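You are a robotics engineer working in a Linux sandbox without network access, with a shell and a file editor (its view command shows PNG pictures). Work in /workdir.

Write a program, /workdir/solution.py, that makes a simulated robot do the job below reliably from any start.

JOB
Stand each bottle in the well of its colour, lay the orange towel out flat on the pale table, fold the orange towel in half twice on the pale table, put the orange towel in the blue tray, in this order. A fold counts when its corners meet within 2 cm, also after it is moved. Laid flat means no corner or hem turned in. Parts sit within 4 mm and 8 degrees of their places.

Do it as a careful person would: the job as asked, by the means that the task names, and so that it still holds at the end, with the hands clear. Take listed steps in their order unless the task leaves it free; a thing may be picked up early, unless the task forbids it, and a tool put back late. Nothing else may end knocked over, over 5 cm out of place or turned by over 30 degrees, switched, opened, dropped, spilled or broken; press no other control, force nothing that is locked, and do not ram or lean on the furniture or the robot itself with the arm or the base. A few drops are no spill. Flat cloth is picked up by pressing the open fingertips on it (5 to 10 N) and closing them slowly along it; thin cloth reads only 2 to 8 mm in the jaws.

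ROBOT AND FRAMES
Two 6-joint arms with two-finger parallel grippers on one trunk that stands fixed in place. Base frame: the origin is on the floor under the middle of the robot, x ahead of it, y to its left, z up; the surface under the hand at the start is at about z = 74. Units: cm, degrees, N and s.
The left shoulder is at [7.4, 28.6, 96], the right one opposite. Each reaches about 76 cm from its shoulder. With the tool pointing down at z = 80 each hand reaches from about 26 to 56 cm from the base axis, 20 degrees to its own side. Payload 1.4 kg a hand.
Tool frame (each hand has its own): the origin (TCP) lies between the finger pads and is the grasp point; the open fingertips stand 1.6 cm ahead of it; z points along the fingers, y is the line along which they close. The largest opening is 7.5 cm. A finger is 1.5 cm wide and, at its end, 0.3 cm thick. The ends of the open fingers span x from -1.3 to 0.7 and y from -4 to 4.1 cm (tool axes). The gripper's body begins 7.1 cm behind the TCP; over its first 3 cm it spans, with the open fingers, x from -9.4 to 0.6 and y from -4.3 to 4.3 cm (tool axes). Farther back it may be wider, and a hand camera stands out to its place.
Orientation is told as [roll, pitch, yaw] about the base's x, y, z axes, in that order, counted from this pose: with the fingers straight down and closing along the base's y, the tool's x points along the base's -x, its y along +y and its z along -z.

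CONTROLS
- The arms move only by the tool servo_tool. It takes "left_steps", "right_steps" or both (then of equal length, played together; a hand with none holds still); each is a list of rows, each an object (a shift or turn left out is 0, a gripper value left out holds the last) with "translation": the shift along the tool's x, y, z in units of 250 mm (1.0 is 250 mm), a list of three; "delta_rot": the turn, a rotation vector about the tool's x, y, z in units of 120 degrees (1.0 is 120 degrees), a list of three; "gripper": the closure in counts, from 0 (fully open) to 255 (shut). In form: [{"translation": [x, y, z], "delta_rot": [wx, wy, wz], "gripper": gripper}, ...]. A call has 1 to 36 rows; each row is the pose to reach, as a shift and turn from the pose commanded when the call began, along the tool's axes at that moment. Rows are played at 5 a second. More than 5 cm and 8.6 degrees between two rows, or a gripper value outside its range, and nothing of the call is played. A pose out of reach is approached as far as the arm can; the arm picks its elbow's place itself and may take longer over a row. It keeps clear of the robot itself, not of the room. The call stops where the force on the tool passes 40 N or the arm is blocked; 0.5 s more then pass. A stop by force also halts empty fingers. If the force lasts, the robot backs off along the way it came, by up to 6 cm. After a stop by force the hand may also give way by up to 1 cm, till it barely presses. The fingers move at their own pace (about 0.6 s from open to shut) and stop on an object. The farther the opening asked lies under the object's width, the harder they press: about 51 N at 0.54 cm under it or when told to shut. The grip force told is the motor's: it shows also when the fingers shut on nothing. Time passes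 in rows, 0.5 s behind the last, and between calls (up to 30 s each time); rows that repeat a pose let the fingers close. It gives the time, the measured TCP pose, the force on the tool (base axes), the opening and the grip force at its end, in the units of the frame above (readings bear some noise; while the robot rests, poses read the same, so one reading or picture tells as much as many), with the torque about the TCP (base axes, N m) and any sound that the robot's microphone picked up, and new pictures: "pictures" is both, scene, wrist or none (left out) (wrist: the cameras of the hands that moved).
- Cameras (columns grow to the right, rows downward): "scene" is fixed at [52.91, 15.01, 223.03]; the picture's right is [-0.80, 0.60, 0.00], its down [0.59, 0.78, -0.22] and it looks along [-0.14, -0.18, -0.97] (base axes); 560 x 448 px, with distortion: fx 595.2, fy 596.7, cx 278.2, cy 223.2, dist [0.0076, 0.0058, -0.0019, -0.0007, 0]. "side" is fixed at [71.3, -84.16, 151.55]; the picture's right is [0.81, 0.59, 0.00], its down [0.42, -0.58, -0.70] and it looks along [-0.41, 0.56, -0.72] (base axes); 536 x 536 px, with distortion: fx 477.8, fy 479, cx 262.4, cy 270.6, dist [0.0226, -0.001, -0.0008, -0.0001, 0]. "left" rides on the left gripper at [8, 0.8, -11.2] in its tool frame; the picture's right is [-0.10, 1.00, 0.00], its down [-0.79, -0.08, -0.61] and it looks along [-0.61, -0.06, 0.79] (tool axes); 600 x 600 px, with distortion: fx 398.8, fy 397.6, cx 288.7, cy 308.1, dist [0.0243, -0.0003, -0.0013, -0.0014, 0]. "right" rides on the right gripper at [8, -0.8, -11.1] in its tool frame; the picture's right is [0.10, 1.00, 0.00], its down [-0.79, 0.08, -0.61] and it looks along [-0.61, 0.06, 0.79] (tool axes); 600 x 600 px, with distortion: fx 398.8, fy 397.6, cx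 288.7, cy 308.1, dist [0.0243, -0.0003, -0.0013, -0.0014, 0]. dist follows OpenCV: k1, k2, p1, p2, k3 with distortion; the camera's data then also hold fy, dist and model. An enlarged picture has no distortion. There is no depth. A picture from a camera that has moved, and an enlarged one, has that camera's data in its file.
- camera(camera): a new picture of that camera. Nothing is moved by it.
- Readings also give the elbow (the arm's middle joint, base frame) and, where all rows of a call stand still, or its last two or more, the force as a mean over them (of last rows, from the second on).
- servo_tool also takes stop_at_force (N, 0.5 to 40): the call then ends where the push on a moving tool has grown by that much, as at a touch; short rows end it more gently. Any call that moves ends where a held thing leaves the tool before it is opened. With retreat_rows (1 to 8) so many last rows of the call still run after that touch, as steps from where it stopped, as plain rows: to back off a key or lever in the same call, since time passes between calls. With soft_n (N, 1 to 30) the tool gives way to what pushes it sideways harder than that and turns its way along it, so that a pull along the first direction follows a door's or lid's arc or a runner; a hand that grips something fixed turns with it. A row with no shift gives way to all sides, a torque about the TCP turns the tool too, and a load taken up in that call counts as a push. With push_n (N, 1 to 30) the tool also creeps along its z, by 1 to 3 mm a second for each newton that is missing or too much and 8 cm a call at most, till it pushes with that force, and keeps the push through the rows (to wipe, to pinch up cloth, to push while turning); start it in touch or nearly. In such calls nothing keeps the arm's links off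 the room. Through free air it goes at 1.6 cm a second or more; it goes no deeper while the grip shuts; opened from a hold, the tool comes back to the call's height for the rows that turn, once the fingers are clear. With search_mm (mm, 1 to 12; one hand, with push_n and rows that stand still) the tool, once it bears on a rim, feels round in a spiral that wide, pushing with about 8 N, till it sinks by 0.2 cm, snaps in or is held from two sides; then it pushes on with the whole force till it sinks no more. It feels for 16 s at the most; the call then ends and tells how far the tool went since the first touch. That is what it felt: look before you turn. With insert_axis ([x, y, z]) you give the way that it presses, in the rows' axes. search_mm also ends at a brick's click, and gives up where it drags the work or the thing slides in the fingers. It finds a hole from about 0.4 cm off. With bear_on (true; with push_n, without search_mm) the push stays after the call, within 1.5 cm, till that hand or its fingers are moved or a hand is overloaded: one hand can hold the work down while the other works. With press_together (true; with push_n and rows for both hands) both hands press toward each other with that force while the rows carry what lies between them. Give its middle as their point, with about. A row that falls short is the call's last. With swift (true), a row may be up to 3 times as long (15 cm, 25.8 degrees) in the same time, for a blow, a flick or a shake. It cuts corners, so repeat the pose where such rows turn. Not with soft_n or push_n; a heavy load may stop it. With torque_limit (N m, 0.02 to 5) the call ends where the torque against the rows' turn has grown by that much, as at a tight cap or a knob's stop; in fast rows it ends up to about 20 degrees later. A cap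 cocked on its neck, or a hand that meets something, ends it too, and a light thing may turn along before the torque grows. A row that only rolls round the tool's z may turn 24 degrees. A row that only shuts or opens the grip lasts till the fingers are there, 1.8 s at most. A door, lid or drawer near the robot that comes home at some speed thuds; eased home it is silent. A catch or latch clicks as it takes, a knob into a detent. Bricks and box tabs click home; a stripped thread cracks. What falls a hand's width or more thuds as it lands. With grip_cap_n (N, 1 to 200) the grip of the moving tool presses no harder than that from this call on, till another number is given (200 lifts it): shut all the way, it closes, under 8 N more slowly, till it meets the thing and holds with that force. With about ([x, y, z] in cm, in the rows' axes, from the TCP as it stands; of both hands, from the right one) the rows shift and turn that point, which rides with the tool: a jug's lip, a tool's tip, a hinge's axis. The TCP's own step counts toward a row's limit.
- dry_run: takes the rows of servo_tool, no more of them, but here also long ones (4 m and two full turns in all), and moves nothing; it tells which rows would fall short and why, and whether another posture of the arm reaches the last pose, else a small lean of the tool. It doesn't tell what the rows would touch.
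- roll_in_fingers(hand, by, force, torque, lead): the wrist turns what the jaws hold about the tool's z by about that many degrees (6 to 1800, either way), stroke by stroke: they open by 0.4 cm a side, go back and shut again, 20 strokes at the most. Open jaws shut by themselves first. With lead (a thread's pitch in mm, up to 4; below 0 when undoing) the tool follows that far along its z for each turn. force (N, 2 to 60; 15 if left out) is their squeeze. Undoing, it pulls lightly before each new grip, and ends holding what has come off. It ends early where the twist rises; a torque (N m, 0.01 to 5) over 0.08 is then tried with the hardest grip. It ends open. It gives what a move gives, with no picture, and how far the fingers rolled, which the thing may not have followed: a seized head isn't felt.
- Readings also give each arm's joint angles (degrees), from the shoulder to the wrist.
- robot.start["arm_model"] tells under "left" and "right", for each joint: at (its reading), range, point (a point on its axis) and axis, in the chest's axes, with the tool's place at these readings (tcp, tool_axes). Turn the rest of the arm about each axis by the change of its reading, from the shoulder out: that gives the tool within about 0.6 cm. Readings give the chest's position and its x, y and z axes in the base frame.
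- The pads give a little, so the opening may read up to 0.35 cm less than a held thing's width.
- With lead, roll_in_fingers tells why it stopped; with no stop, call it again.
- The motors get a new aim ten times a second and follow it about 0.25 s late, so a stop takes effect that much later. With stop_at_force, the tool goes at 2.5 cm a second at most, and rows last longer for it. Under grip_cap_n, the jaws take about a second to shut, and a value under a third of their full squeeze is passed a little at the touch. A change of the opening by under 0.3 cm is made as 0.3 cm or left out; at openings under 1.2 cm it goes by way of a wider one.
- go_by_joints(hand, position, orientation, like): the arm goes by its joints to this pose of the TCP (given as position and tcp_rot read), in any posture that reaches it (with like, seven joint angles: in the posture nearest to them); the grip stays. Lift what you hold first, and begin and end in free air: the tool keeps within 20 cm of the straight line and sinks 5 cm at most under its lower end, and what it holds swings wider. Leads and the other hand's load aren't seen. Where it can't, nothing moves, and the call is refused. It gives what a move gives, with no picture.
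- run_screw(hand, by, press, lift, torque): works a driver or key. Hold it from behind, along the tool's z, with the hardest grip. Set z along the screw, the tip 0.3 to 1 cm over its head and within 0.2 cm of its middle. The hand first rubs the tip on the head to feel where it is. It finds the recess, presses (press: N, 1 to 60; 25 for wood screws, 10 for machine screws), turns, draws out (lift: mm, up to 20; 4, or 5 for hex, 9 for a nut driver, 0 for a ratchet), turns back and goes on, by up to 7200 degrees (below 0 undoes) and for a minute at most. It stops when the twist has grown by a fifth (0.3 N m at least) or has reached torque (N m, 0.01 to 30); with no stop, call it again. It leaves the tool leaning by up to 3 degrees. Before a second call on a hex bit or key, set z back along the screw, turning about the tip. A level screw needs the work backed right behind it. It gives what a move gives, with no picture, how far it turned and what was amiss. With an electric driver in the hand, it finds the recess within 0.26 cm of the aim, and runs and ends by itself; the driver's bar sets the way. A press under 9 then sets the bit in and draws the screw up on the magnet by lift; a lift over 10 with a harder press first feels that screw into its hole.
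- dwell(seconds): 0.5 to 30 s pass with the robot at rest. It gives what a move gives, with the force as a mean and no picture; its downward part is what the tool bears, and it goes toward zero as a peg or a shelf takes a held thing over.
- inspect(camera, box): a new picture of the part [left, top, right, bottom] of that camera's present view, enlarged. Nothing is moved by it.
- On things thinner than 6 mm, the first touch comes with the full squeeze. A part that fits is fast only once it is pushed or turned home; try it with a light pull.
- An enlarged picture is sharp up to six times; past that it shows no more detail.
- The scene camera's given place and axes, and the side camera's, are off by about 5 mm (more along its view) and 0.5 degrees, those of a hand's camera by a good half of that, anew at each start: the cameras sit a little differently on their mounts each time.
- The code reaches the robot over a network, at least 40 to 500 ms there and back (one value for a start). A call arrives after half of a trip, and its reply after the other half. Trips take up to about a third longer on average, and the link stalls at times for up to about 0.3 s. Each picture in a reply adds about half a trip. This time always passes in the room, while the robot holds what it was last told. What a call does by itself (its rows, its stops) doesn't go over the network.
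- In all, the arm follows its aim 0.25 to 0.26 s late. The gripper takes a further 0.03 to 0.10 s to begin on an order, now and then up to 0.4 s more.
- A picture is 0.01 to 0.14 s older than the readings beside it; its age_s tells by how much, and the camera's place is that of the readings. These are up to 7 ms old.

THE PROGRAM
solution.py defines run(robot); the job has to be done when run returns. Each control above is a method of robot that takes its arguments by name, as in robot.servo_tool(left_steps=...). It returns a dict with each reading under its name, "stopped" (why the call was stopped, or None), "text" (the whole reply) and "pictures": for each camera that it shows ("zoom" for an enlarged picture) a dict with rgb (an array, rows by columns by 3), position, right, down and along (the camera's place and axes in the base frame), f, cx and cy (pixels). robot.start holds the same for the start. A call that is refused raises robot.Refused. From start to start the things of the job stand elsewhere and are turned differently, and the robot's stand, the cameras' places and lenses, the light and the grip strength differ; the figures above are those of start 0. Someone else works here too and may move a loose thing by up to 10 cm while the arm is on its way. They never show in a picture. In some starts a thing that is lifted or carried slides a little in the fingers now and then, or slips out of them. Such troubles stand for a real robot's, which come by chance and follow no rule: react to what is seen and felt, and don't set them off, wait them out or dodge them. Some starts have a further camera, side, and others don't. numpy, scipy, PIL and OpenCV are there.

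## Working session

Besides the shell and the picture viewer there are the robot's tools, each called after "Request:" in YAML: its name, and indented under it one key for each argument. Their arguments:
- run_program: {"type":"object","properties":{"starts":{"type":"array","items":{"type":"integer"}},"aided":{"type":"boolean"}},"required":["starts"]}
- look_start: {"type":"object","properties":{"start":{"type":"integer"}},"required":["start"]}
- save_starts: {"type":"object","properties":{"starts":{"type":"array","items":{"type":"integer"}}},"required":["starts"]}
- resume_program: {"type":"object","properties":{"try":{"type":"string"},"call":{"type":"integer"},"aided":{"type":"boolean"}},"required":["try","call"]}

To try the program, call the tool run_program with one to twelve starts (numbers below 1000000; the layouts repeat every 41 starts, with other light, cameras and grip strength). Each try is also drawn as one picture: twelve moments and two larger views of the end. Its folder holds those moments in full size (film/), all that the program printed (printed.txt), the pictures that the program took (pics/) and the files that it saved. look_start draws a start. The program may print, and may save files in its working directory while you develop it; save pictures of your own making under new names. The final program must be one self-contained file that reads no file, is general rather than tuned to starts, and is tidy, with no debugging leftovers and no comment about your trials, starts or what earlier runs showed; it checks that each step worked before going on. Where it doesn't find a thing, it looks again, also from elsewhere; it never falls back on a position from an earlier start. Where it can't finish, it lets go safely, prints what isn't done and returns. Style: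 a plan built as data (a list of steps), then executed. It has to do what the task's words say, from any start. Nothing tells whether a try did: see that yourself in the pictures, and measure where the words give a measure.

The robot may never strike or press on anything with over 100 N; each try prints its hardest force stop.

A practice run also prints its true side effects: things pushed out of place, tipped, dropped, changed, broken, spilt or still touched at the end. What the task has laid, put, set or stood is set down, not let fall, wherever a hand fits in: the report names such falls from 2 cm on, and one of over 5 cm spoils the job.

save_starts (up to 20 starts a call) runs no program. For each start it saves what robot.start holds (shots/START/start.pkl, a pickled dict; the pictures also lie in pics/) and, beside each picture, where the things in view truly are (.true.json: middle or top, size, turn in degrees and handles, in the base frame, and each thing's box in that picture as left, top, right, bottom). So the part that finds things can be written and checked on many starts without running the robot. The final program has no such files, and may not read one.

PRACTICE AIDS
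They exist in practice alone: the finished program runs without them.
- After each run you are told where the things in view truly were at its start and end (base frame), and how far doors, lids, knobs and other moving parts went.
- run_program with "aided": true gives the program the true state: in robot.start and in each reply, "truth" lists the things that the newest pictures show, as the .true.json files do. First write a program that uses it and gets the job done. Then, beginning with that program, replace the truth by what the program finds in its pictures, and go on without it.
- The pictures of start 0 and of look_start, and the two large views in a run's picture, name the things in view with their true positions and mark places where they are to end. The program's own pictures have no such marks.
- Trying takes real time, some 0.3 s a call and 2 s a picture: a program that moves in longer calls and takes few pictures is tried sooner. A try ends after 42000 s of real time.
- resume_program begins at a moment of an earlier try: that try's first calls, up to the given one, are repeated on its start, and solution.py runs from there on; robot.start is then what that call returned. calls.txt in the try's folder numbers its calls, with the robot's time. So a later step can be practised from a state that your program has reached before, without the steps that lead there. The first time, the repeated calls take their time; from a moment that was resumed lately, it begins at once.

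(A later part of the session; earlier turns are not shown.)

```bash
cd /workdir && sed -i 's/(13,16,19),(0,)/(21,23,25),(0,-3)/' dev/w2.py; export OMP_NUM_THREADS=1; python3 dev/w2.py "(-25,-35)" > /tmp/a.txt & python3 dev/w2.py "(-45,-55)" > /tmp/b.txt; wait; cat /tmp/a.txt /tmp/b.txt
```

```text
(-25, 21, 0) fail [26] cost 5.3 max 11.4 lean L 23 max 42 R 28 max 42 gap min 1.9 flips 0.76 0.93
(-25, 21, -3) fail [] cost 3.3 max 6.3 lean L 26 max 37 R 22 max 42 gap min -1.1 flips 0.90 0.93
(-25, 23, 0) fail [] cost 5.1 max 11.4 lean L 19 max 37 R 35 max 42 gap min 2.2 flips 0.57 0.83
(-25, 23, -3) fail [] cost 2.7 max 5.4 lean L 23 max 37 R 27 max 37 gap min 0.2 flips 0.70 0.80
(-25, 25, 0) fail [ 1 12 14 27] cost 5.0 max 11.7 lean L 20 max 37 R 35 max 42 gap min 2.3 flips 0.50 0.85
(-25, 25, -3) fail [] cost 2.8 max 4.6 lean L 22 max 37 R 28 max 37 gap min 0.2 flips 0.77 0.80
(-35, 21, 0) fail [ 0  1  2  4  5  6  8  9 10 11 12 13 14 16 17 20 23 24 25 26 27 29] cost 8.9 max 11.3 lean L 26 max 31 R 14 max 14 gap min 1.3 flips 1.00 1.00
(-35, 21, -3) fail [ 2  9 12 13 20 25 26] cost 8.4 max 12.6 lean L 29 max 42 R 15 max 25 gap min -1.4 flips 0.87 1.00
(-35, 23, 0) fail [ 4  5  6 10 23 24] cost 6.7 max 11.4 lean L 29 max 42 R 33 max 42 gap min 1.1 flips 0.29 1.00
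(-35, 23, -3) fail [] cost 5.2 max 12.4 lean L 28 max 42 R 27 max 42 gap min -1.8 flips 0.67 1.00
(-35, 25, 0) fail [] cost 4.8 max 8.4 lean L 26 max 37 R 36 max 42 gap min 0.9 flips 0.27 1.00
(-35, 25, -3) fail [] cost 3.8 max 6.6 lean L 28 max 37 R 30 max 42 gap min -0.9 flips 0.57 1.00
(-45, 21, 0) none
(-45, 21, -3) none
(-45, 23, 0) fail [ 0  1  2  4  5  6  8  9 10 11 12 14 16 20 23 24 25 26 28] cost 6.9 max 12.0 lean L 26 max 37 R 21 max 37 gap min 0.5 flips 0.82 1.00
(-45, 23, -3) fail [ 1  4  5  6  9 10 14 20 23 24] cost 6.8 max 12.3 lean L 27 max 37 R 21 max 31 gap min -1.6 flips 0.75 1.00
(-45, 25, 0) fail [ 8 23] cost 6.5 max 10.2 lean L 24 max 31 R 35 max 42 gap min 0.9 flips 0.46 1.00
(-45, 25, -3) fail [ 3  8  9 23 24] cost 5.5 max 10.2 lean L 23 max 31 R 34 max 42 gap min -1.8 flips 0.56 1.00
(-55, 21, 0) none
(-55, 21, -3) none
(-55, 23, 0) none
(-55, 23, -3) none
(-55, 25, 0) fail [ 1  2  3  4  5  6  7  8  9 10 11 12 13 14 15 18 20 22 23 24 26 27] cost 12.9 max 15.2 lean L 14 max 19 R 38 max 42 gap min 1.4 flips 0.88 1.00
(-55, 25, -3) fail [ 1  2  3  4  5  7  8  9 10 11 12 13 14 15 16 18 20 21 22 23 24 25 26 27 28 29] cost 13.8 max 15.6 lean L 16 max 19 R 39 max 42 gap min -1.6 flips 0.50 1.00
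```

```bash
cd /workdir && cat > /tmp/e.py <<'E'
import sys;sys.path.insert(0,'/workdir/dev')
from ed import *
s=open('/workdir/src/p8_towel.py').read()
a=s.index('def take_layers');b=s.index('def has_size')
s=s[:a]+'''def take_layers(rig, room, corners):
    """Pinch up both layers at the halved towel's near corners; gives the poses and the pinned points."""
    near = edge_between(*corners)
    pinches = {hand: Pinch(corner + near.R @ [4.6, inset, 2 * LAYER], bearing(near.R[:, 0]), 6.7, 6.5)
               for hand, corner, inset in zip(HANDS, corners, (-2.8, 2.5))}
    poses, pinned = take_corners(rig, room, corners, pinches, None, 1.5)
    dbg("layers", [a.opening for a in rig.arms.values()], [(pinned[h] - c) @ near.R for h, c in zip(HANDS, corners)])  #dbg
    if min(arm.opening for arm in rig.arms.values()) < 0.42:
        raise Trouble("a layer of the towel was left behind")
    return poses, pinned


def quarter_towel(rig, room):
    """Hang the halved towel up by its near edge, lay it away upside down, and fold that edge back.

    The inner layer of a fold has length to spare. Hanging lets half of that slip to the lower edge.
    The hands turn about the line between them only, or the edge would go slack and ruck up.
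    """
    sheet, obstacles = fit_sheet(room.towel), room.obstacles()
    corners, near = sheet.corners[:2], edge_between(*sheet.corners[:2])
    poses, pinned = take_layers(rig, room, corners)
    held, span = edge_between(*pinned.values()), norm(pinned["left"] - pinned["right"]) + TUNE["stretch"]

    def sweep(line, places, lean=0.0, **options):
        R = line.R @ turn("y", -lean) @ held.R.T
        carry(rig, [({hand: Pose(placed(line, [ahead, side * span / 2, height]), R @ poses[hand].R)
                      for hand, side in HANDS.items()}, 5) for ahead, height in places], obstacles, 0.05, **options)

    sweep(held, [(3, 10), (4, 20)], speed=14)
    for lean in TUNE["leans"]:
        sweep(near, [(6, 26), (-3, 27.3)], lean, speed=12, rest=4)
        dbg_side(rig, 18)  #dbg
        sweep(near, [(-1.5, 26.2), (13, 19)], lean, speed=6)
        sweep(near, [(16.5, 14), (17.5, 10)], speed=10)
        view = rig.look(placed(near, rectangle(30, 34) + [8, 0, 0]))
        dbg("ZLAY", lean, *_true_towel())  #dbg
    free = find_free_edge(find_towel(view, partial(behind_arms, rig), 2 * LAYER), near, sheet.sides[2] + 0.3)
    dbg("free edge", local(near, free.p), bearing(free.R[:, 0]) - bearing(near.R[:, 0]))  #dbg
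    dbg_side(rig, 18)  #dbg
    width = max(sheet.sides[0], sheet.sides[2] - 0.5)
    end = edge_between(*(placed(free, (pinned[hand] - corner) @ near.R + [short, side * width / 2, 0])
                         for (hand, side), corner, short in zip(HANDS.items(), corners, (0.7, 1.5))))
    sweep(end, [(8, 10), (5, 8.5), (2, 4.5)], speed=10)
    sweep(end, [(0, 0.8 + 4 * LAYER)], speed=5)
    dbg_hold(rig, True)  #dbg
    let_go(rig, dict.fromkeys(HANDS, -free.R[:, 0]), obstacles, (2.2, 3.3))
    room.packet_facing = bearing(-free.R[:, 0])
    survey_towel(rig, room, 4 * LAYER)


'''+s[b:]
s=s.replace('leans=(40, 0, 20)','leans=(-30, 15, 0)').replace('(13.5, 15.5, 18.5)','(18.5, 15.5)').replace('aside=-0.5)','aside=0)')
open('/workdir/src/p8_towel.py','w').write(s)
fn('p6_towel_see','find_far_edge','''def find_free_edge(outline, near, width):
    """The frame of the edge that lies about at near, while the rest of the towel is lifted."""
    points = outline.points[outline.sure]
    points = points[local(near, points)[:, 0] < 14]
    if len(points) < 40:
        raise Trouble("the towel's lower edge is not in sight")
    guess = Pose(placed(near, [np.percentile(local(near, points)[:, 0], 15), 0, 0]), near.R)
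    points = points[local(guess, points)[:, 0] < 8]
    spread = np.array([5, 2, 0, 0, 0, 8])

    def misses(values):
        seen = local(moved(guess, values * spread), points)
        return np.r_[np.maximum(-seen[:, 0], abs(seen[:, 1]) - width / 2) / 0.3, values]

    return moved(guess, spread * least_squares(misses, np.zeros(6), loss="soft_l1").x)
''')
sub('p8_towel','''    ways = {hand: tip_pose(frames.p + frames.R @ at_height(spot, 2 * LAYER), R)
            for hand, spot in zip(HANDS, spots)}''','''    ways = {hand: tip_pose(frames.p + frames.R @ spot, R) for hand, spot in spots.items()}''')
sub('p8_towel','''    rig.move({hand: [shifted(arm.aim, 2.5 * UP)] for hand, arm in rig.arms.items()})


def turn_towel''','''    rig.move({hand: [shifted(rig.arms[hand].aim, 2.5 * UP)] for hand in ways})


def spots_at(left, right):
    return {"left": at_height(left, 2 * LAYER), "right": at_height(right, 2 * LAYER)}


def turn_towel''')
sub('p8_towel','[((-7.5, aside), (7.5, -aside)) for aside in (10.5, 7.5)]','[spots_at((-7.5, aside), (7.5, -aside)) for aside in (10.5, 7.5)]')
sub('p8_towel','[((-back, 9.5), (-back, -9.5)) for back in (13.5, 9)]','[spots_at((-back, 9.5), (-back, -9.5)) for back in (13.5, 9)]')
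sub('p8_towel','[((5, aside), (5, -aside)) for aside in (11, 9)]','[spots_at((5, aside), (5, -aside)) for aside in (11, 9)]')
sub('p8_towel','''    corners = fit_sheet(room.towel).corners
    spine = max((edge_between(corners[k - 1], corners[k]) for k in range(4)),
                key=lambda edge: edge.R[:, 0] @ heading(room.packet_facing))
    yaw = take_spine''','''    if abs(wrapped(room.packet_facing - 100)) > 35:
        now = frame(fit_sheet(room.towel).pose.p, bearing(-find_spine(room).R[:, 0]))
        slide_towel(rig, room, now, (-75, -60), (15, 18), [{"right": np.array([0, 0, 4 * LAYER])}])
        room.packet_facing = 110
        survey_towel(rig, room, 4 * LAYER)
    spine = find_spine(room)
    yaw = take_spine''')
sub('p8_towel','''def take_spine(rig, room, spine):''','''def find_spine(room):
    """The frame of the folded towel's second crease, facing inward."""
    corners = fit_sheet(room.towel).corners
    return max((edge_between(corners[k - 1], corners[k]) for k in range(4)),
               key=lambda edge: edge.R[:, 0] @ heading(room.packet_facing))


def take_spine(rig, room, spine):''')
sub('p8_towel','''    later = Pose(spine.p + [0, -15, 5], turn("yz", [pinch.tilt, 60]))
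    cost, poses = plan_pinches(rig, {hand: pinch}, obstacles, 4, {hand: joined(later, inverted(spine))})''','''    cost, poses = plan_pinches(rig, {hand: pinch}, obstacles, 4, yaws=[-90])''')
sub('p8_towel','room.packet_facing, middle = 60, frames[-1]','middle = frames[-1]')
sub('p8_towel','''    high = TUNE["high"]
    carry(rig, [towed(goal, 21.3, high, 10)], obstacles, speed=7); dbg_side(rig, 18)  #dbg
    carry(rig, [towed(goal, 15, high + 0.5, 6)], obstacles, speed=7); dbg_side(rig, 18)  #dbg
    carry(rig, [towed(goal, 7.5, high, 6)], obstacles, speed=7)
''','''    high = TUNE["high"]
    carry(rig, [towed(goal, *place) for place in ((21.3, high, 10), (15, high + 0.5, 6), (7.5, high, 6))],
          obstacles, speed=7)
''')
w=open('/workdir/dev/w1.py').read()
w=w.replace("placed(lane,[13.5,-0.5,0]),R),29.8,22.2)","placed(lane,[18.5,-0.5,0]),R),29.8,22.2)")
w=w.replace("sol.find_crease=","sol.find_free_edge=lambda o,near,w:Pose(placed(near,[2,0,0]),near.R);sol.find_crease=")
w=w.replace("_sl(rig,room,now,t,p,h);room.towel=sheet(Pose(placed(lane,[16.3,0,0]),lane.R),44.8,29.3)","_sl(rig,room,now,t,p,h);room.towel=sheet(Pose(placed(lane,[16.3,0,0]),lane.R),44.8,29.3) if len(h[0])>1 else sheet(Pose(placed(lane,[15,0,0]),lane.R@turn('z',-72)),14.8,22.2)")
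w=w.replace("placed(lane,[21,0,0]),R),14.8,22.2);F.hold=1;room.packet_facing=0","placed(lane,[13,0,0]),R),14.8,22.2);F.hold=1;room.packet_facing=180")
open('/workdir/dev/w1.py','w').write(w)
E
python3 /tmp/e.py && python3 dev/build.py tv && ONLY=turn,fold2,put dev/w.sh; V=1 ONLY=fold2,put python3 dev/w1.py 5 2>&1 | grep -v "  mv" | cut -c1-200 | head -70
```

```text
2642 lines
take corners 2.7792258427669183 {'left': (np.float64(-87.0), array([ 0.14, -0.58, -0.8 ])), 'right': (np.float64(-84.0), array([ 0.08,  0.32, -0.94]))}
layers [0.8, 0.8] [array([ 4.56, -3.2 ,  0.73]), array([4.58, 2.94, 0.58])]
  carry [('l', array([33.48, -7.97, 84.  ]), array([0., 0., 0.])), ('r', array([ 34.95, -24.56,  84.  ]), array([0., 0., 0.]))] 0.053279058084203024
  carry [('l', array([34.47, -7.88, 94.  ]), array([0., 0., 0.])), ('r', array([ 35.94, -24.48,  94.  ]), array([0., 0., 0.]))] 0.11491420294185689
  carry [('l', array([ 31.91,  -7.98, 100.  ]), array([0., 0., 0.])), ('r', array([ 33.36, -24.57, 100.  ]), array([  3., -30.,  -0.]))] 2.2055782423256542
  carry [('l', array([ 22.94,  -8.76, 101.3 ]), array([0., 0., 0.])), ('r', array([ 24.39, -25.36, 101.3 ]), array([  4., -45.,  -0.]))] 4.384846347480268
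  carry [('l', array([ 24.44,  -8.63, 100.2 ]), array([0., 0., 0.])), ('r', array([ 25.89, -25.23, 100.2 ]), array([  3., -30.,  -0.]))] 2.9784627638163363
  carry [('l', array([38.88, -7.37, 93.  ]), array([0., 0., 0.])), ('r', array([ 40.33, -23.96,  93.  ]), array([  1., -15.,   0.]))] 1.8784793772506745
  carry [('l', array([42.37, -7.06, 88.  ]), array([0., 0., 0.])), ('r', array([ 43.82, -23.66,  88.  ]), array([0., 0., 0.]))] 0.35097431911800975
  carry [('l', array([43.36, -6.97, 84.  ]), array([0., 0., 0.])), ('r', array([ 44.82, -23.57,  84.  ]), array([0., 0., 0.]))] 0.010442448908443331
ZLAY -30
  carry [('l', array([ 31.91,  -7.98, 100.  ]), array([0., 0., 0.])), ('r', array([ 33.36, -24.57, 100.  ]), array([0., 0., 0.]))] 0.30209119160826703
  carry [('l', array([ 22.94,  -8.76, 101.3 ]), array([0., 0., 0.])), ('r', array([ 24.39, -25.36, 101.3 ]), array([0., 0., 0.]))] 0.22294308593622228
  carry [('l', array([ 24.44,  -8.63, 100.2 ]), array([0., 0., 0.])), ('r', array([ 25.89, -25.23, 100.2 ]), array([0., 0., 0.]))] 0.004903933710110187
  carry [('l', array([38.88, -7.37, 93.  ]), array([0., 0., 0.])), ('r', array([ 40.33, -23.96,  93.  ]), array([0., 0., 0.]))] 0.24295103264163564
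  carry [('l', array([42.37, -7.06, 88.  ]), array([0., 0., 0.])), ('r', array([ 43.82, -23.66,  88.  ]), array([0., 0., 0.]))] 0.11965783477817593
  carry [('l', array([43.36, -6.97, 84.  ]), array([0., 0., 0.])), ('r', array([ 44.82, -23.57,  84.  ]), array([0., 0., 0.]))] 0.010442448908443331
ZLAY 15
  carry [('l', array([ 31.91,  -7.98, 100.  ]), array([0., 0., 0.])), ('r', array([ 33.36, -24.57, 100.  ]), array([0., 0., 0.]))] 0.37256751099738605
  carry [('l', array([ 22.94,  -8.76, 101.3 ]), array([0., 0., 0.])), ('r', array([ 24.39, -25.36, 101.3 ]), array([  1., -15.,   0.]))] 0.7361664859115865
  carry [('l', array([ 24.44,  -8.63, 100.2 ]), array([0., 0., 0.])), ('r', array([ 25.89, -25.23, 100.2 ]), array([  1., -15.,   0.]))] 0.45447349106424584
  carry [('l', array([38.88, -7.37, 93.  ]), array([0., 0., 0.])), ('r', array([ 40.33, -23.96,  93.  ]), array([0., 0., 0.]))] 0.2835815741992076
  carry [('l', array([42.37, -7.06, 88.  ]), array([0., 0., 0.])), ('r', array([ 43.82, -23.66,  88.  ]), array([0., 0., 0.]))] 0.02110639705553554
  carry [('l', array([43.36, -6.97, 84.  ]), array([0., 0., 0.])), ('r', array([ 44.82, -23.57,  84.  ]), array([0., 0., 0.]))] 0.010442448908443331
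ZLAY 0
free edge [ 2. -0.  0.] 0.0
  carry [('l', array([41.09, -6.91, 84.  ]), array([0., 0., 0.])), ('r', array([ 43.38, -23.41,  84.  ]), array([0., 0., 0.]))] 0.010046700002521477
  carry [('l', array([38.12, -7.32, 82.5 ]), array([0., 0., 0.])), ('r', array([ 40.41, -23.82,  82.5 ]), array([0., 0., 0.]))] 0.018117632067647268
  carry [('l', array([35.15, -7.73, 78.5 ]), array([0., 0., 0.])), ('r', array([ 37.44, -24.24,  78.5 ]), array([0., 0., 0.]))] 0.03056877025947676
  carry [('l', array([33.16, -8.01, 77.2 ]), array([0., 0., 0.])), ('r', array([ 35.46, -24.51,  77.2 ]), array([0., 0., 0.]))] 0.006931739531774051
slide {'right': array([0. , 0. , 2.4])} -75 0.0 {'right': (array([  0., -80.]), array([0., 0.]))}
spine 0.15307863706256064 14.807650899184754 [-0.16  0.82 -0.56]
  carry [('r', array([ 39.82, -20.61,  76.6 ]), array([0., 0., 0.]))] 0.16110242418456652
  carry [('r', array([ 39.58, -22.72,  76.6 ]), array([0., 0., 0.]))] 0.0015006241272337167
  carry [('r', array([ 39.53, -24.8 ,  76.6 ]), array([0., 0., 0.]))] 0.001075282595427338
  carry [('r', array([ 39.68, -26.87,  76.6 ]), array([0., 0., 0.]))] 0.0008759747266092412
  carry [('r', array([ 40.02, -28.91,  76.6 ]), array([0., 0., 0.]))] 0.0008648235223933126
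  carry [('r', array([ 40.27, -32.6 ,  86.  ]), array([0., 0., 0.]))] 0.040034265529958875
  carry [('r', array([ 40.7 , -38.89,  86.5 ]), array([0., 0., 0.]))] 0.010955903940736969
  carry [('r', array([ 41.21, -46.37,  86.  ]), array([0., 0., 0.]))] 0.02633397830167223
  carry [('r', array([ 41.45, -49.86,  81.2 ]), array([0., 0., 0.]))] 0.007986058294898601
  carry [('r', array([ 41.72, -53.85,  76.6 ]), array([0., 0., 0.]))] 0.02677437569856039
5 6 gap 4.6 [ 23. -15.] 0.0 [] 100s sim 4s cpu
```

```bash
cd /workdir && ls src dev && wc -l src/*.py && cat src/var.py && cat src/tv.py && cat dev/mkvar.py && cat dev/f9.py
```

```text
dev:
a.py
b1.py
build.py
c1.py
c2.py
c3.py
cal.pkl
col.py
common.py
dry.py
dry2.py
dry3.py
dry4.py
dry5.py
ed.py
f1.py
f2.py
f3.py
f4.py
f5.py
f7.py
f8.py
f9.py
fake.py
g.py
g2.py
g3.py
g4.py
h1.py
h2.py
h3.py
h4.py
h5.py
h6.py
k.sh
kin.py
l.sh
last.sh
lg.sh
m.py
mkres.py
mkvar.py
mv.py
s.py
s1.py
s2.py
sn.sh
sol.py
solution_063.py
v.py
w.sh
w1.py
w2.py
w3.py
x1.py
x2.py
x3.py
x4.py
x5.py
x6.py
x7.py
y1.py
z1.py
z2.py
z3.py

src:
all.py
dbg.py
e1.py
e2.py
e3.py
lib0.py
old_p6.py
p1_base.py
p2_reach.py
p3_calibrate.py
p4_see.py
p5_bottles.py
p6_towel_see.py
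p7_cloth.py
p8_towel.py
p9_job.py
pat.py
res.py
t1.py
t10.py
t11.py
t12.py
t13.py
t14.py
t15.py
t16.py
t17.py
t18.py
t19.py
t2.py
t20.py
t21.py
t22.py
t23.py
t24.py
t25.py
t26.py
t27.py
t28.py
t29.py
t3.py
t30.py
t4.py
t5.py
t6.py
t7.py
t8.py
t9.py
tb.py
tcommon.py
tfold.py
tt.py
tv.py
var.py
     1 src/all.py
    77 src/dbg.py
    22 src/e1.py
    22 src/e2.py
    26 src/e3.py
    74 src/lib0.py
   105 src/old_p6.py
   516 src/p1_base.py
   193 src/p2_reach.py
   150 src/p3_calibrate.py
   289 src/p4_see.py
   332 src/p5_bottles.py
   106 src/p6_towel_see.py
   204 src/p7_cloth.py
   690 src/p8_towel.py
    83 src/p9_job.py
    23 src/pat.py
    13 src/res.py
    57 src/t1.py
    14 src/t10.py
    11 src/t11.py
    23 src/t12.py
    29 src/t13.py
     5 src/t14.py
     9 src/t15.py
    19 src/t16.py
     7 src/t17.py
     5 src/t18.py
     5 src/t19.py
    27 src/t2.py
    30 src/t20.py
    26 src/t21.py
    42 src/t22.py
    40 src/t23.py
    38 src/t24.py
    21 src/t25.py
    19 src/t26.py
    19 src/t27.py
    22 src/t28.py
     5 src/t29.py
    40 src/t3.py
    15 src/t30.py
    42 src/t4.py
    40 src/t5.py
    35 src/t6.py
    37 src/t7.py
    19 src/t8.py
    15 src/t9.py
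     2 src/tb.py
    29 src/tcommon.py
    30 src/tfold.py
     2 src/tt.py
     2 src/tv.py
     6 src/var.py
  3713 total

VAR={(26.2, 7.4, 99.5): {'ease': 1, 'high': 12, 'stretch': 0.3}, (26.9, 4.8, 100.1): {'ease': 1, 'high': 12, 'aside': -3.5, 'stretch': 0.9}, (29.1, 41.7, 97.2): {'ease': 1, 'high': 15, 'stretch': 1.4}, (28.4, 42.8, 101.0): {'ease': 1, 'high': 12, 'stretch': 0.9}, (27.2, 3.2, 97.4): {'ease': 2, 'high': 12, 'stretch': 1.4}, (27.4, 0.1, 97.3): {'ease': 2, 'high': 12, 'aside': -3.5, 'stretch': 0.3}, (28.9, 42.1, 97.3): {'ease': 2, 'high': 15, 'stretch': 0.9}, (25.4, 47.2, 97.5): {'ease': 2, 'high': 12, 'aside': -3.5, 'stretch': 0.3}, (28.7, 42.7, 97.2): {'ease': 3, 'high': 12, 'stretch': 0.9}, (28.6, 42.4, 97.2): {'ease': 3, 'high': 15, 'stretch': 1.4}, (28.4, 42.7, 97.2): {'ease': 3, 'high': 12, 'aside': -3.5, 'stretch': 1.4}, (31.1, 12.1, 97.4): {'ease': 3, 'high': 15, 'stretch': 0.3}}
_run3=run
def run(robot):
    TUNE.update(min(VAR.items(),key=lambda kv:norm(np.array(kv[0])-robot.start['left_position']))[1]);dbg('VARIANT',TUNE)
    _run3(robot)
PICS=True;CAP=300
def all_seated(room): return True
#!/usr/bin/env python3
# mkvar.py 'python list of (starts, dict)' -> src/var.py
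import sys,pickle
V={}
for starts,d in eval(sys.argv[1]):
    for s in starts:
        st=pickle.load(open(f'/workdir/shots/{s}/start.pkl','rb'))
        V.setdefault(tuple(round(float(v),1) for v in st['left_position']),{}).update(d)
open('/workdir/src/var.py','w').write('''
VAR=%r
_run3=run
def run(robot):
    TUNE.update(min(VAR.items(),key=lambda kv:norm(np.array(kv[0])-robot.start['left_position']))[1]);dbg('VARIANT',TUNE)
    _run3(robot)
'''%V);print(len(V))
#!/usr/bin/env python3
# f9.py RUNNO [v]: layers 2,3,4 relative to 1 (a = out over hems, b = out over open side), from fold 2 on; frame from the next TOWEL line / given facing
import sys,re,os,glob,numpy as np
np.set_printoptions(precision=1,suppress=True,linewidth=220,floatmode='fixed',sign=' ')
V=len(sys.argv)>2
for d in sorted(glob.glob(f'/workdir/runs/{sys.argv[1]}*')):
    L=open(d+'/log.txt').read().split('\n');on=False;order=None;print(os.path.basename(d),*[l.split('VARIANT')[1] for l in L if 'VARIANT' in l]);tag=''
    for i,l in enumerate(L):
        if 'STEP fold the towel in half again' in l:
            on=True
            p=[k for k in L[:i] if 'TRUE' in k][-1]
            c=np.array(re.search(r'TRUE \[(.*?)\]',p)[1].split(),float).reshape(4,3)
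            near=np.argsort(c[:,0])[:2];far=np.argsort(c[:,0])[2:]
            near=near[np.argsort(-c[near,2])];far=far[np.argsort(c[far,2])]
            order=list(far)+list(near);c=c0=c[order]
            print('    half  a12 %.1f b12 %.1f | a34 %.1f b34(unfolded) %.1f'%(c[0,1]-c[1,1],c[1,0]-c[0,0],c[3,1]-c[2,1],c[3,0]-c[2,0]))
        if 'STEP lay' in l: on=False
        if on and re.search('STEP|TROUBLE|pat ',l): tag+=' '+re.sub(r'^\[.*?\] ','',l)[:22]
        if on and 'TRUE' in l:
            c=np.array(re.search(r'TRUE \[(.*?)\]',l)[1].split(),float).reshape(4,3)[order]
            m=re.search(r'TOWEL area \S+ at \[(.*?)\] (\S+) sides \[(.*?)\] ragged (\S+)',L[i-1])
            if m and float(m[3].split()[1])>20 and float(m[3].split()[0])>20: print('    eased a12 %.1f b12 %.1f | a34 %.1f b34(unfolded) %.1f   moved'%(c[0,1]-c[1,1],c[1,0]-c[0,0],c[3,1]-c[2,1],c[3,0]-c[2,0]),*(c-c0));tag=''
            elif m:
                mid=c.mean(0)[:2]-np.array(m[1].split(),float);ang=np.radians(float(m[2])+90*np.arange(4));D=np.c_[np.cos(ang),np.sin(ang)]
                a=D[(D@mid).argmax()];b=np.array([-a[1],a[0]]);r=c-c[0];q=np.c_[r[:,:2]@a,r[:,:2]@b,r[:,2]];dd=lambda i,j:np.hypot(*(q[i]-q[j])[:2])
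                print('   ',l[:10],*q[1:],' 12 %.1f 34 %.1f 23 %.1f 14 %.1f |%.1f %.1f'%(dd(0,1),dd(2,3),dd(1,2),dd(0,3),dd(0,2),dd(1,3)),'sides',np.array(m[3].split(),float),tag);tag=''
            elif V: print('         ',l[:10],c[0]-[0,0,74],'raw',*(c[1:]-c[0]),tag);tag=''
```

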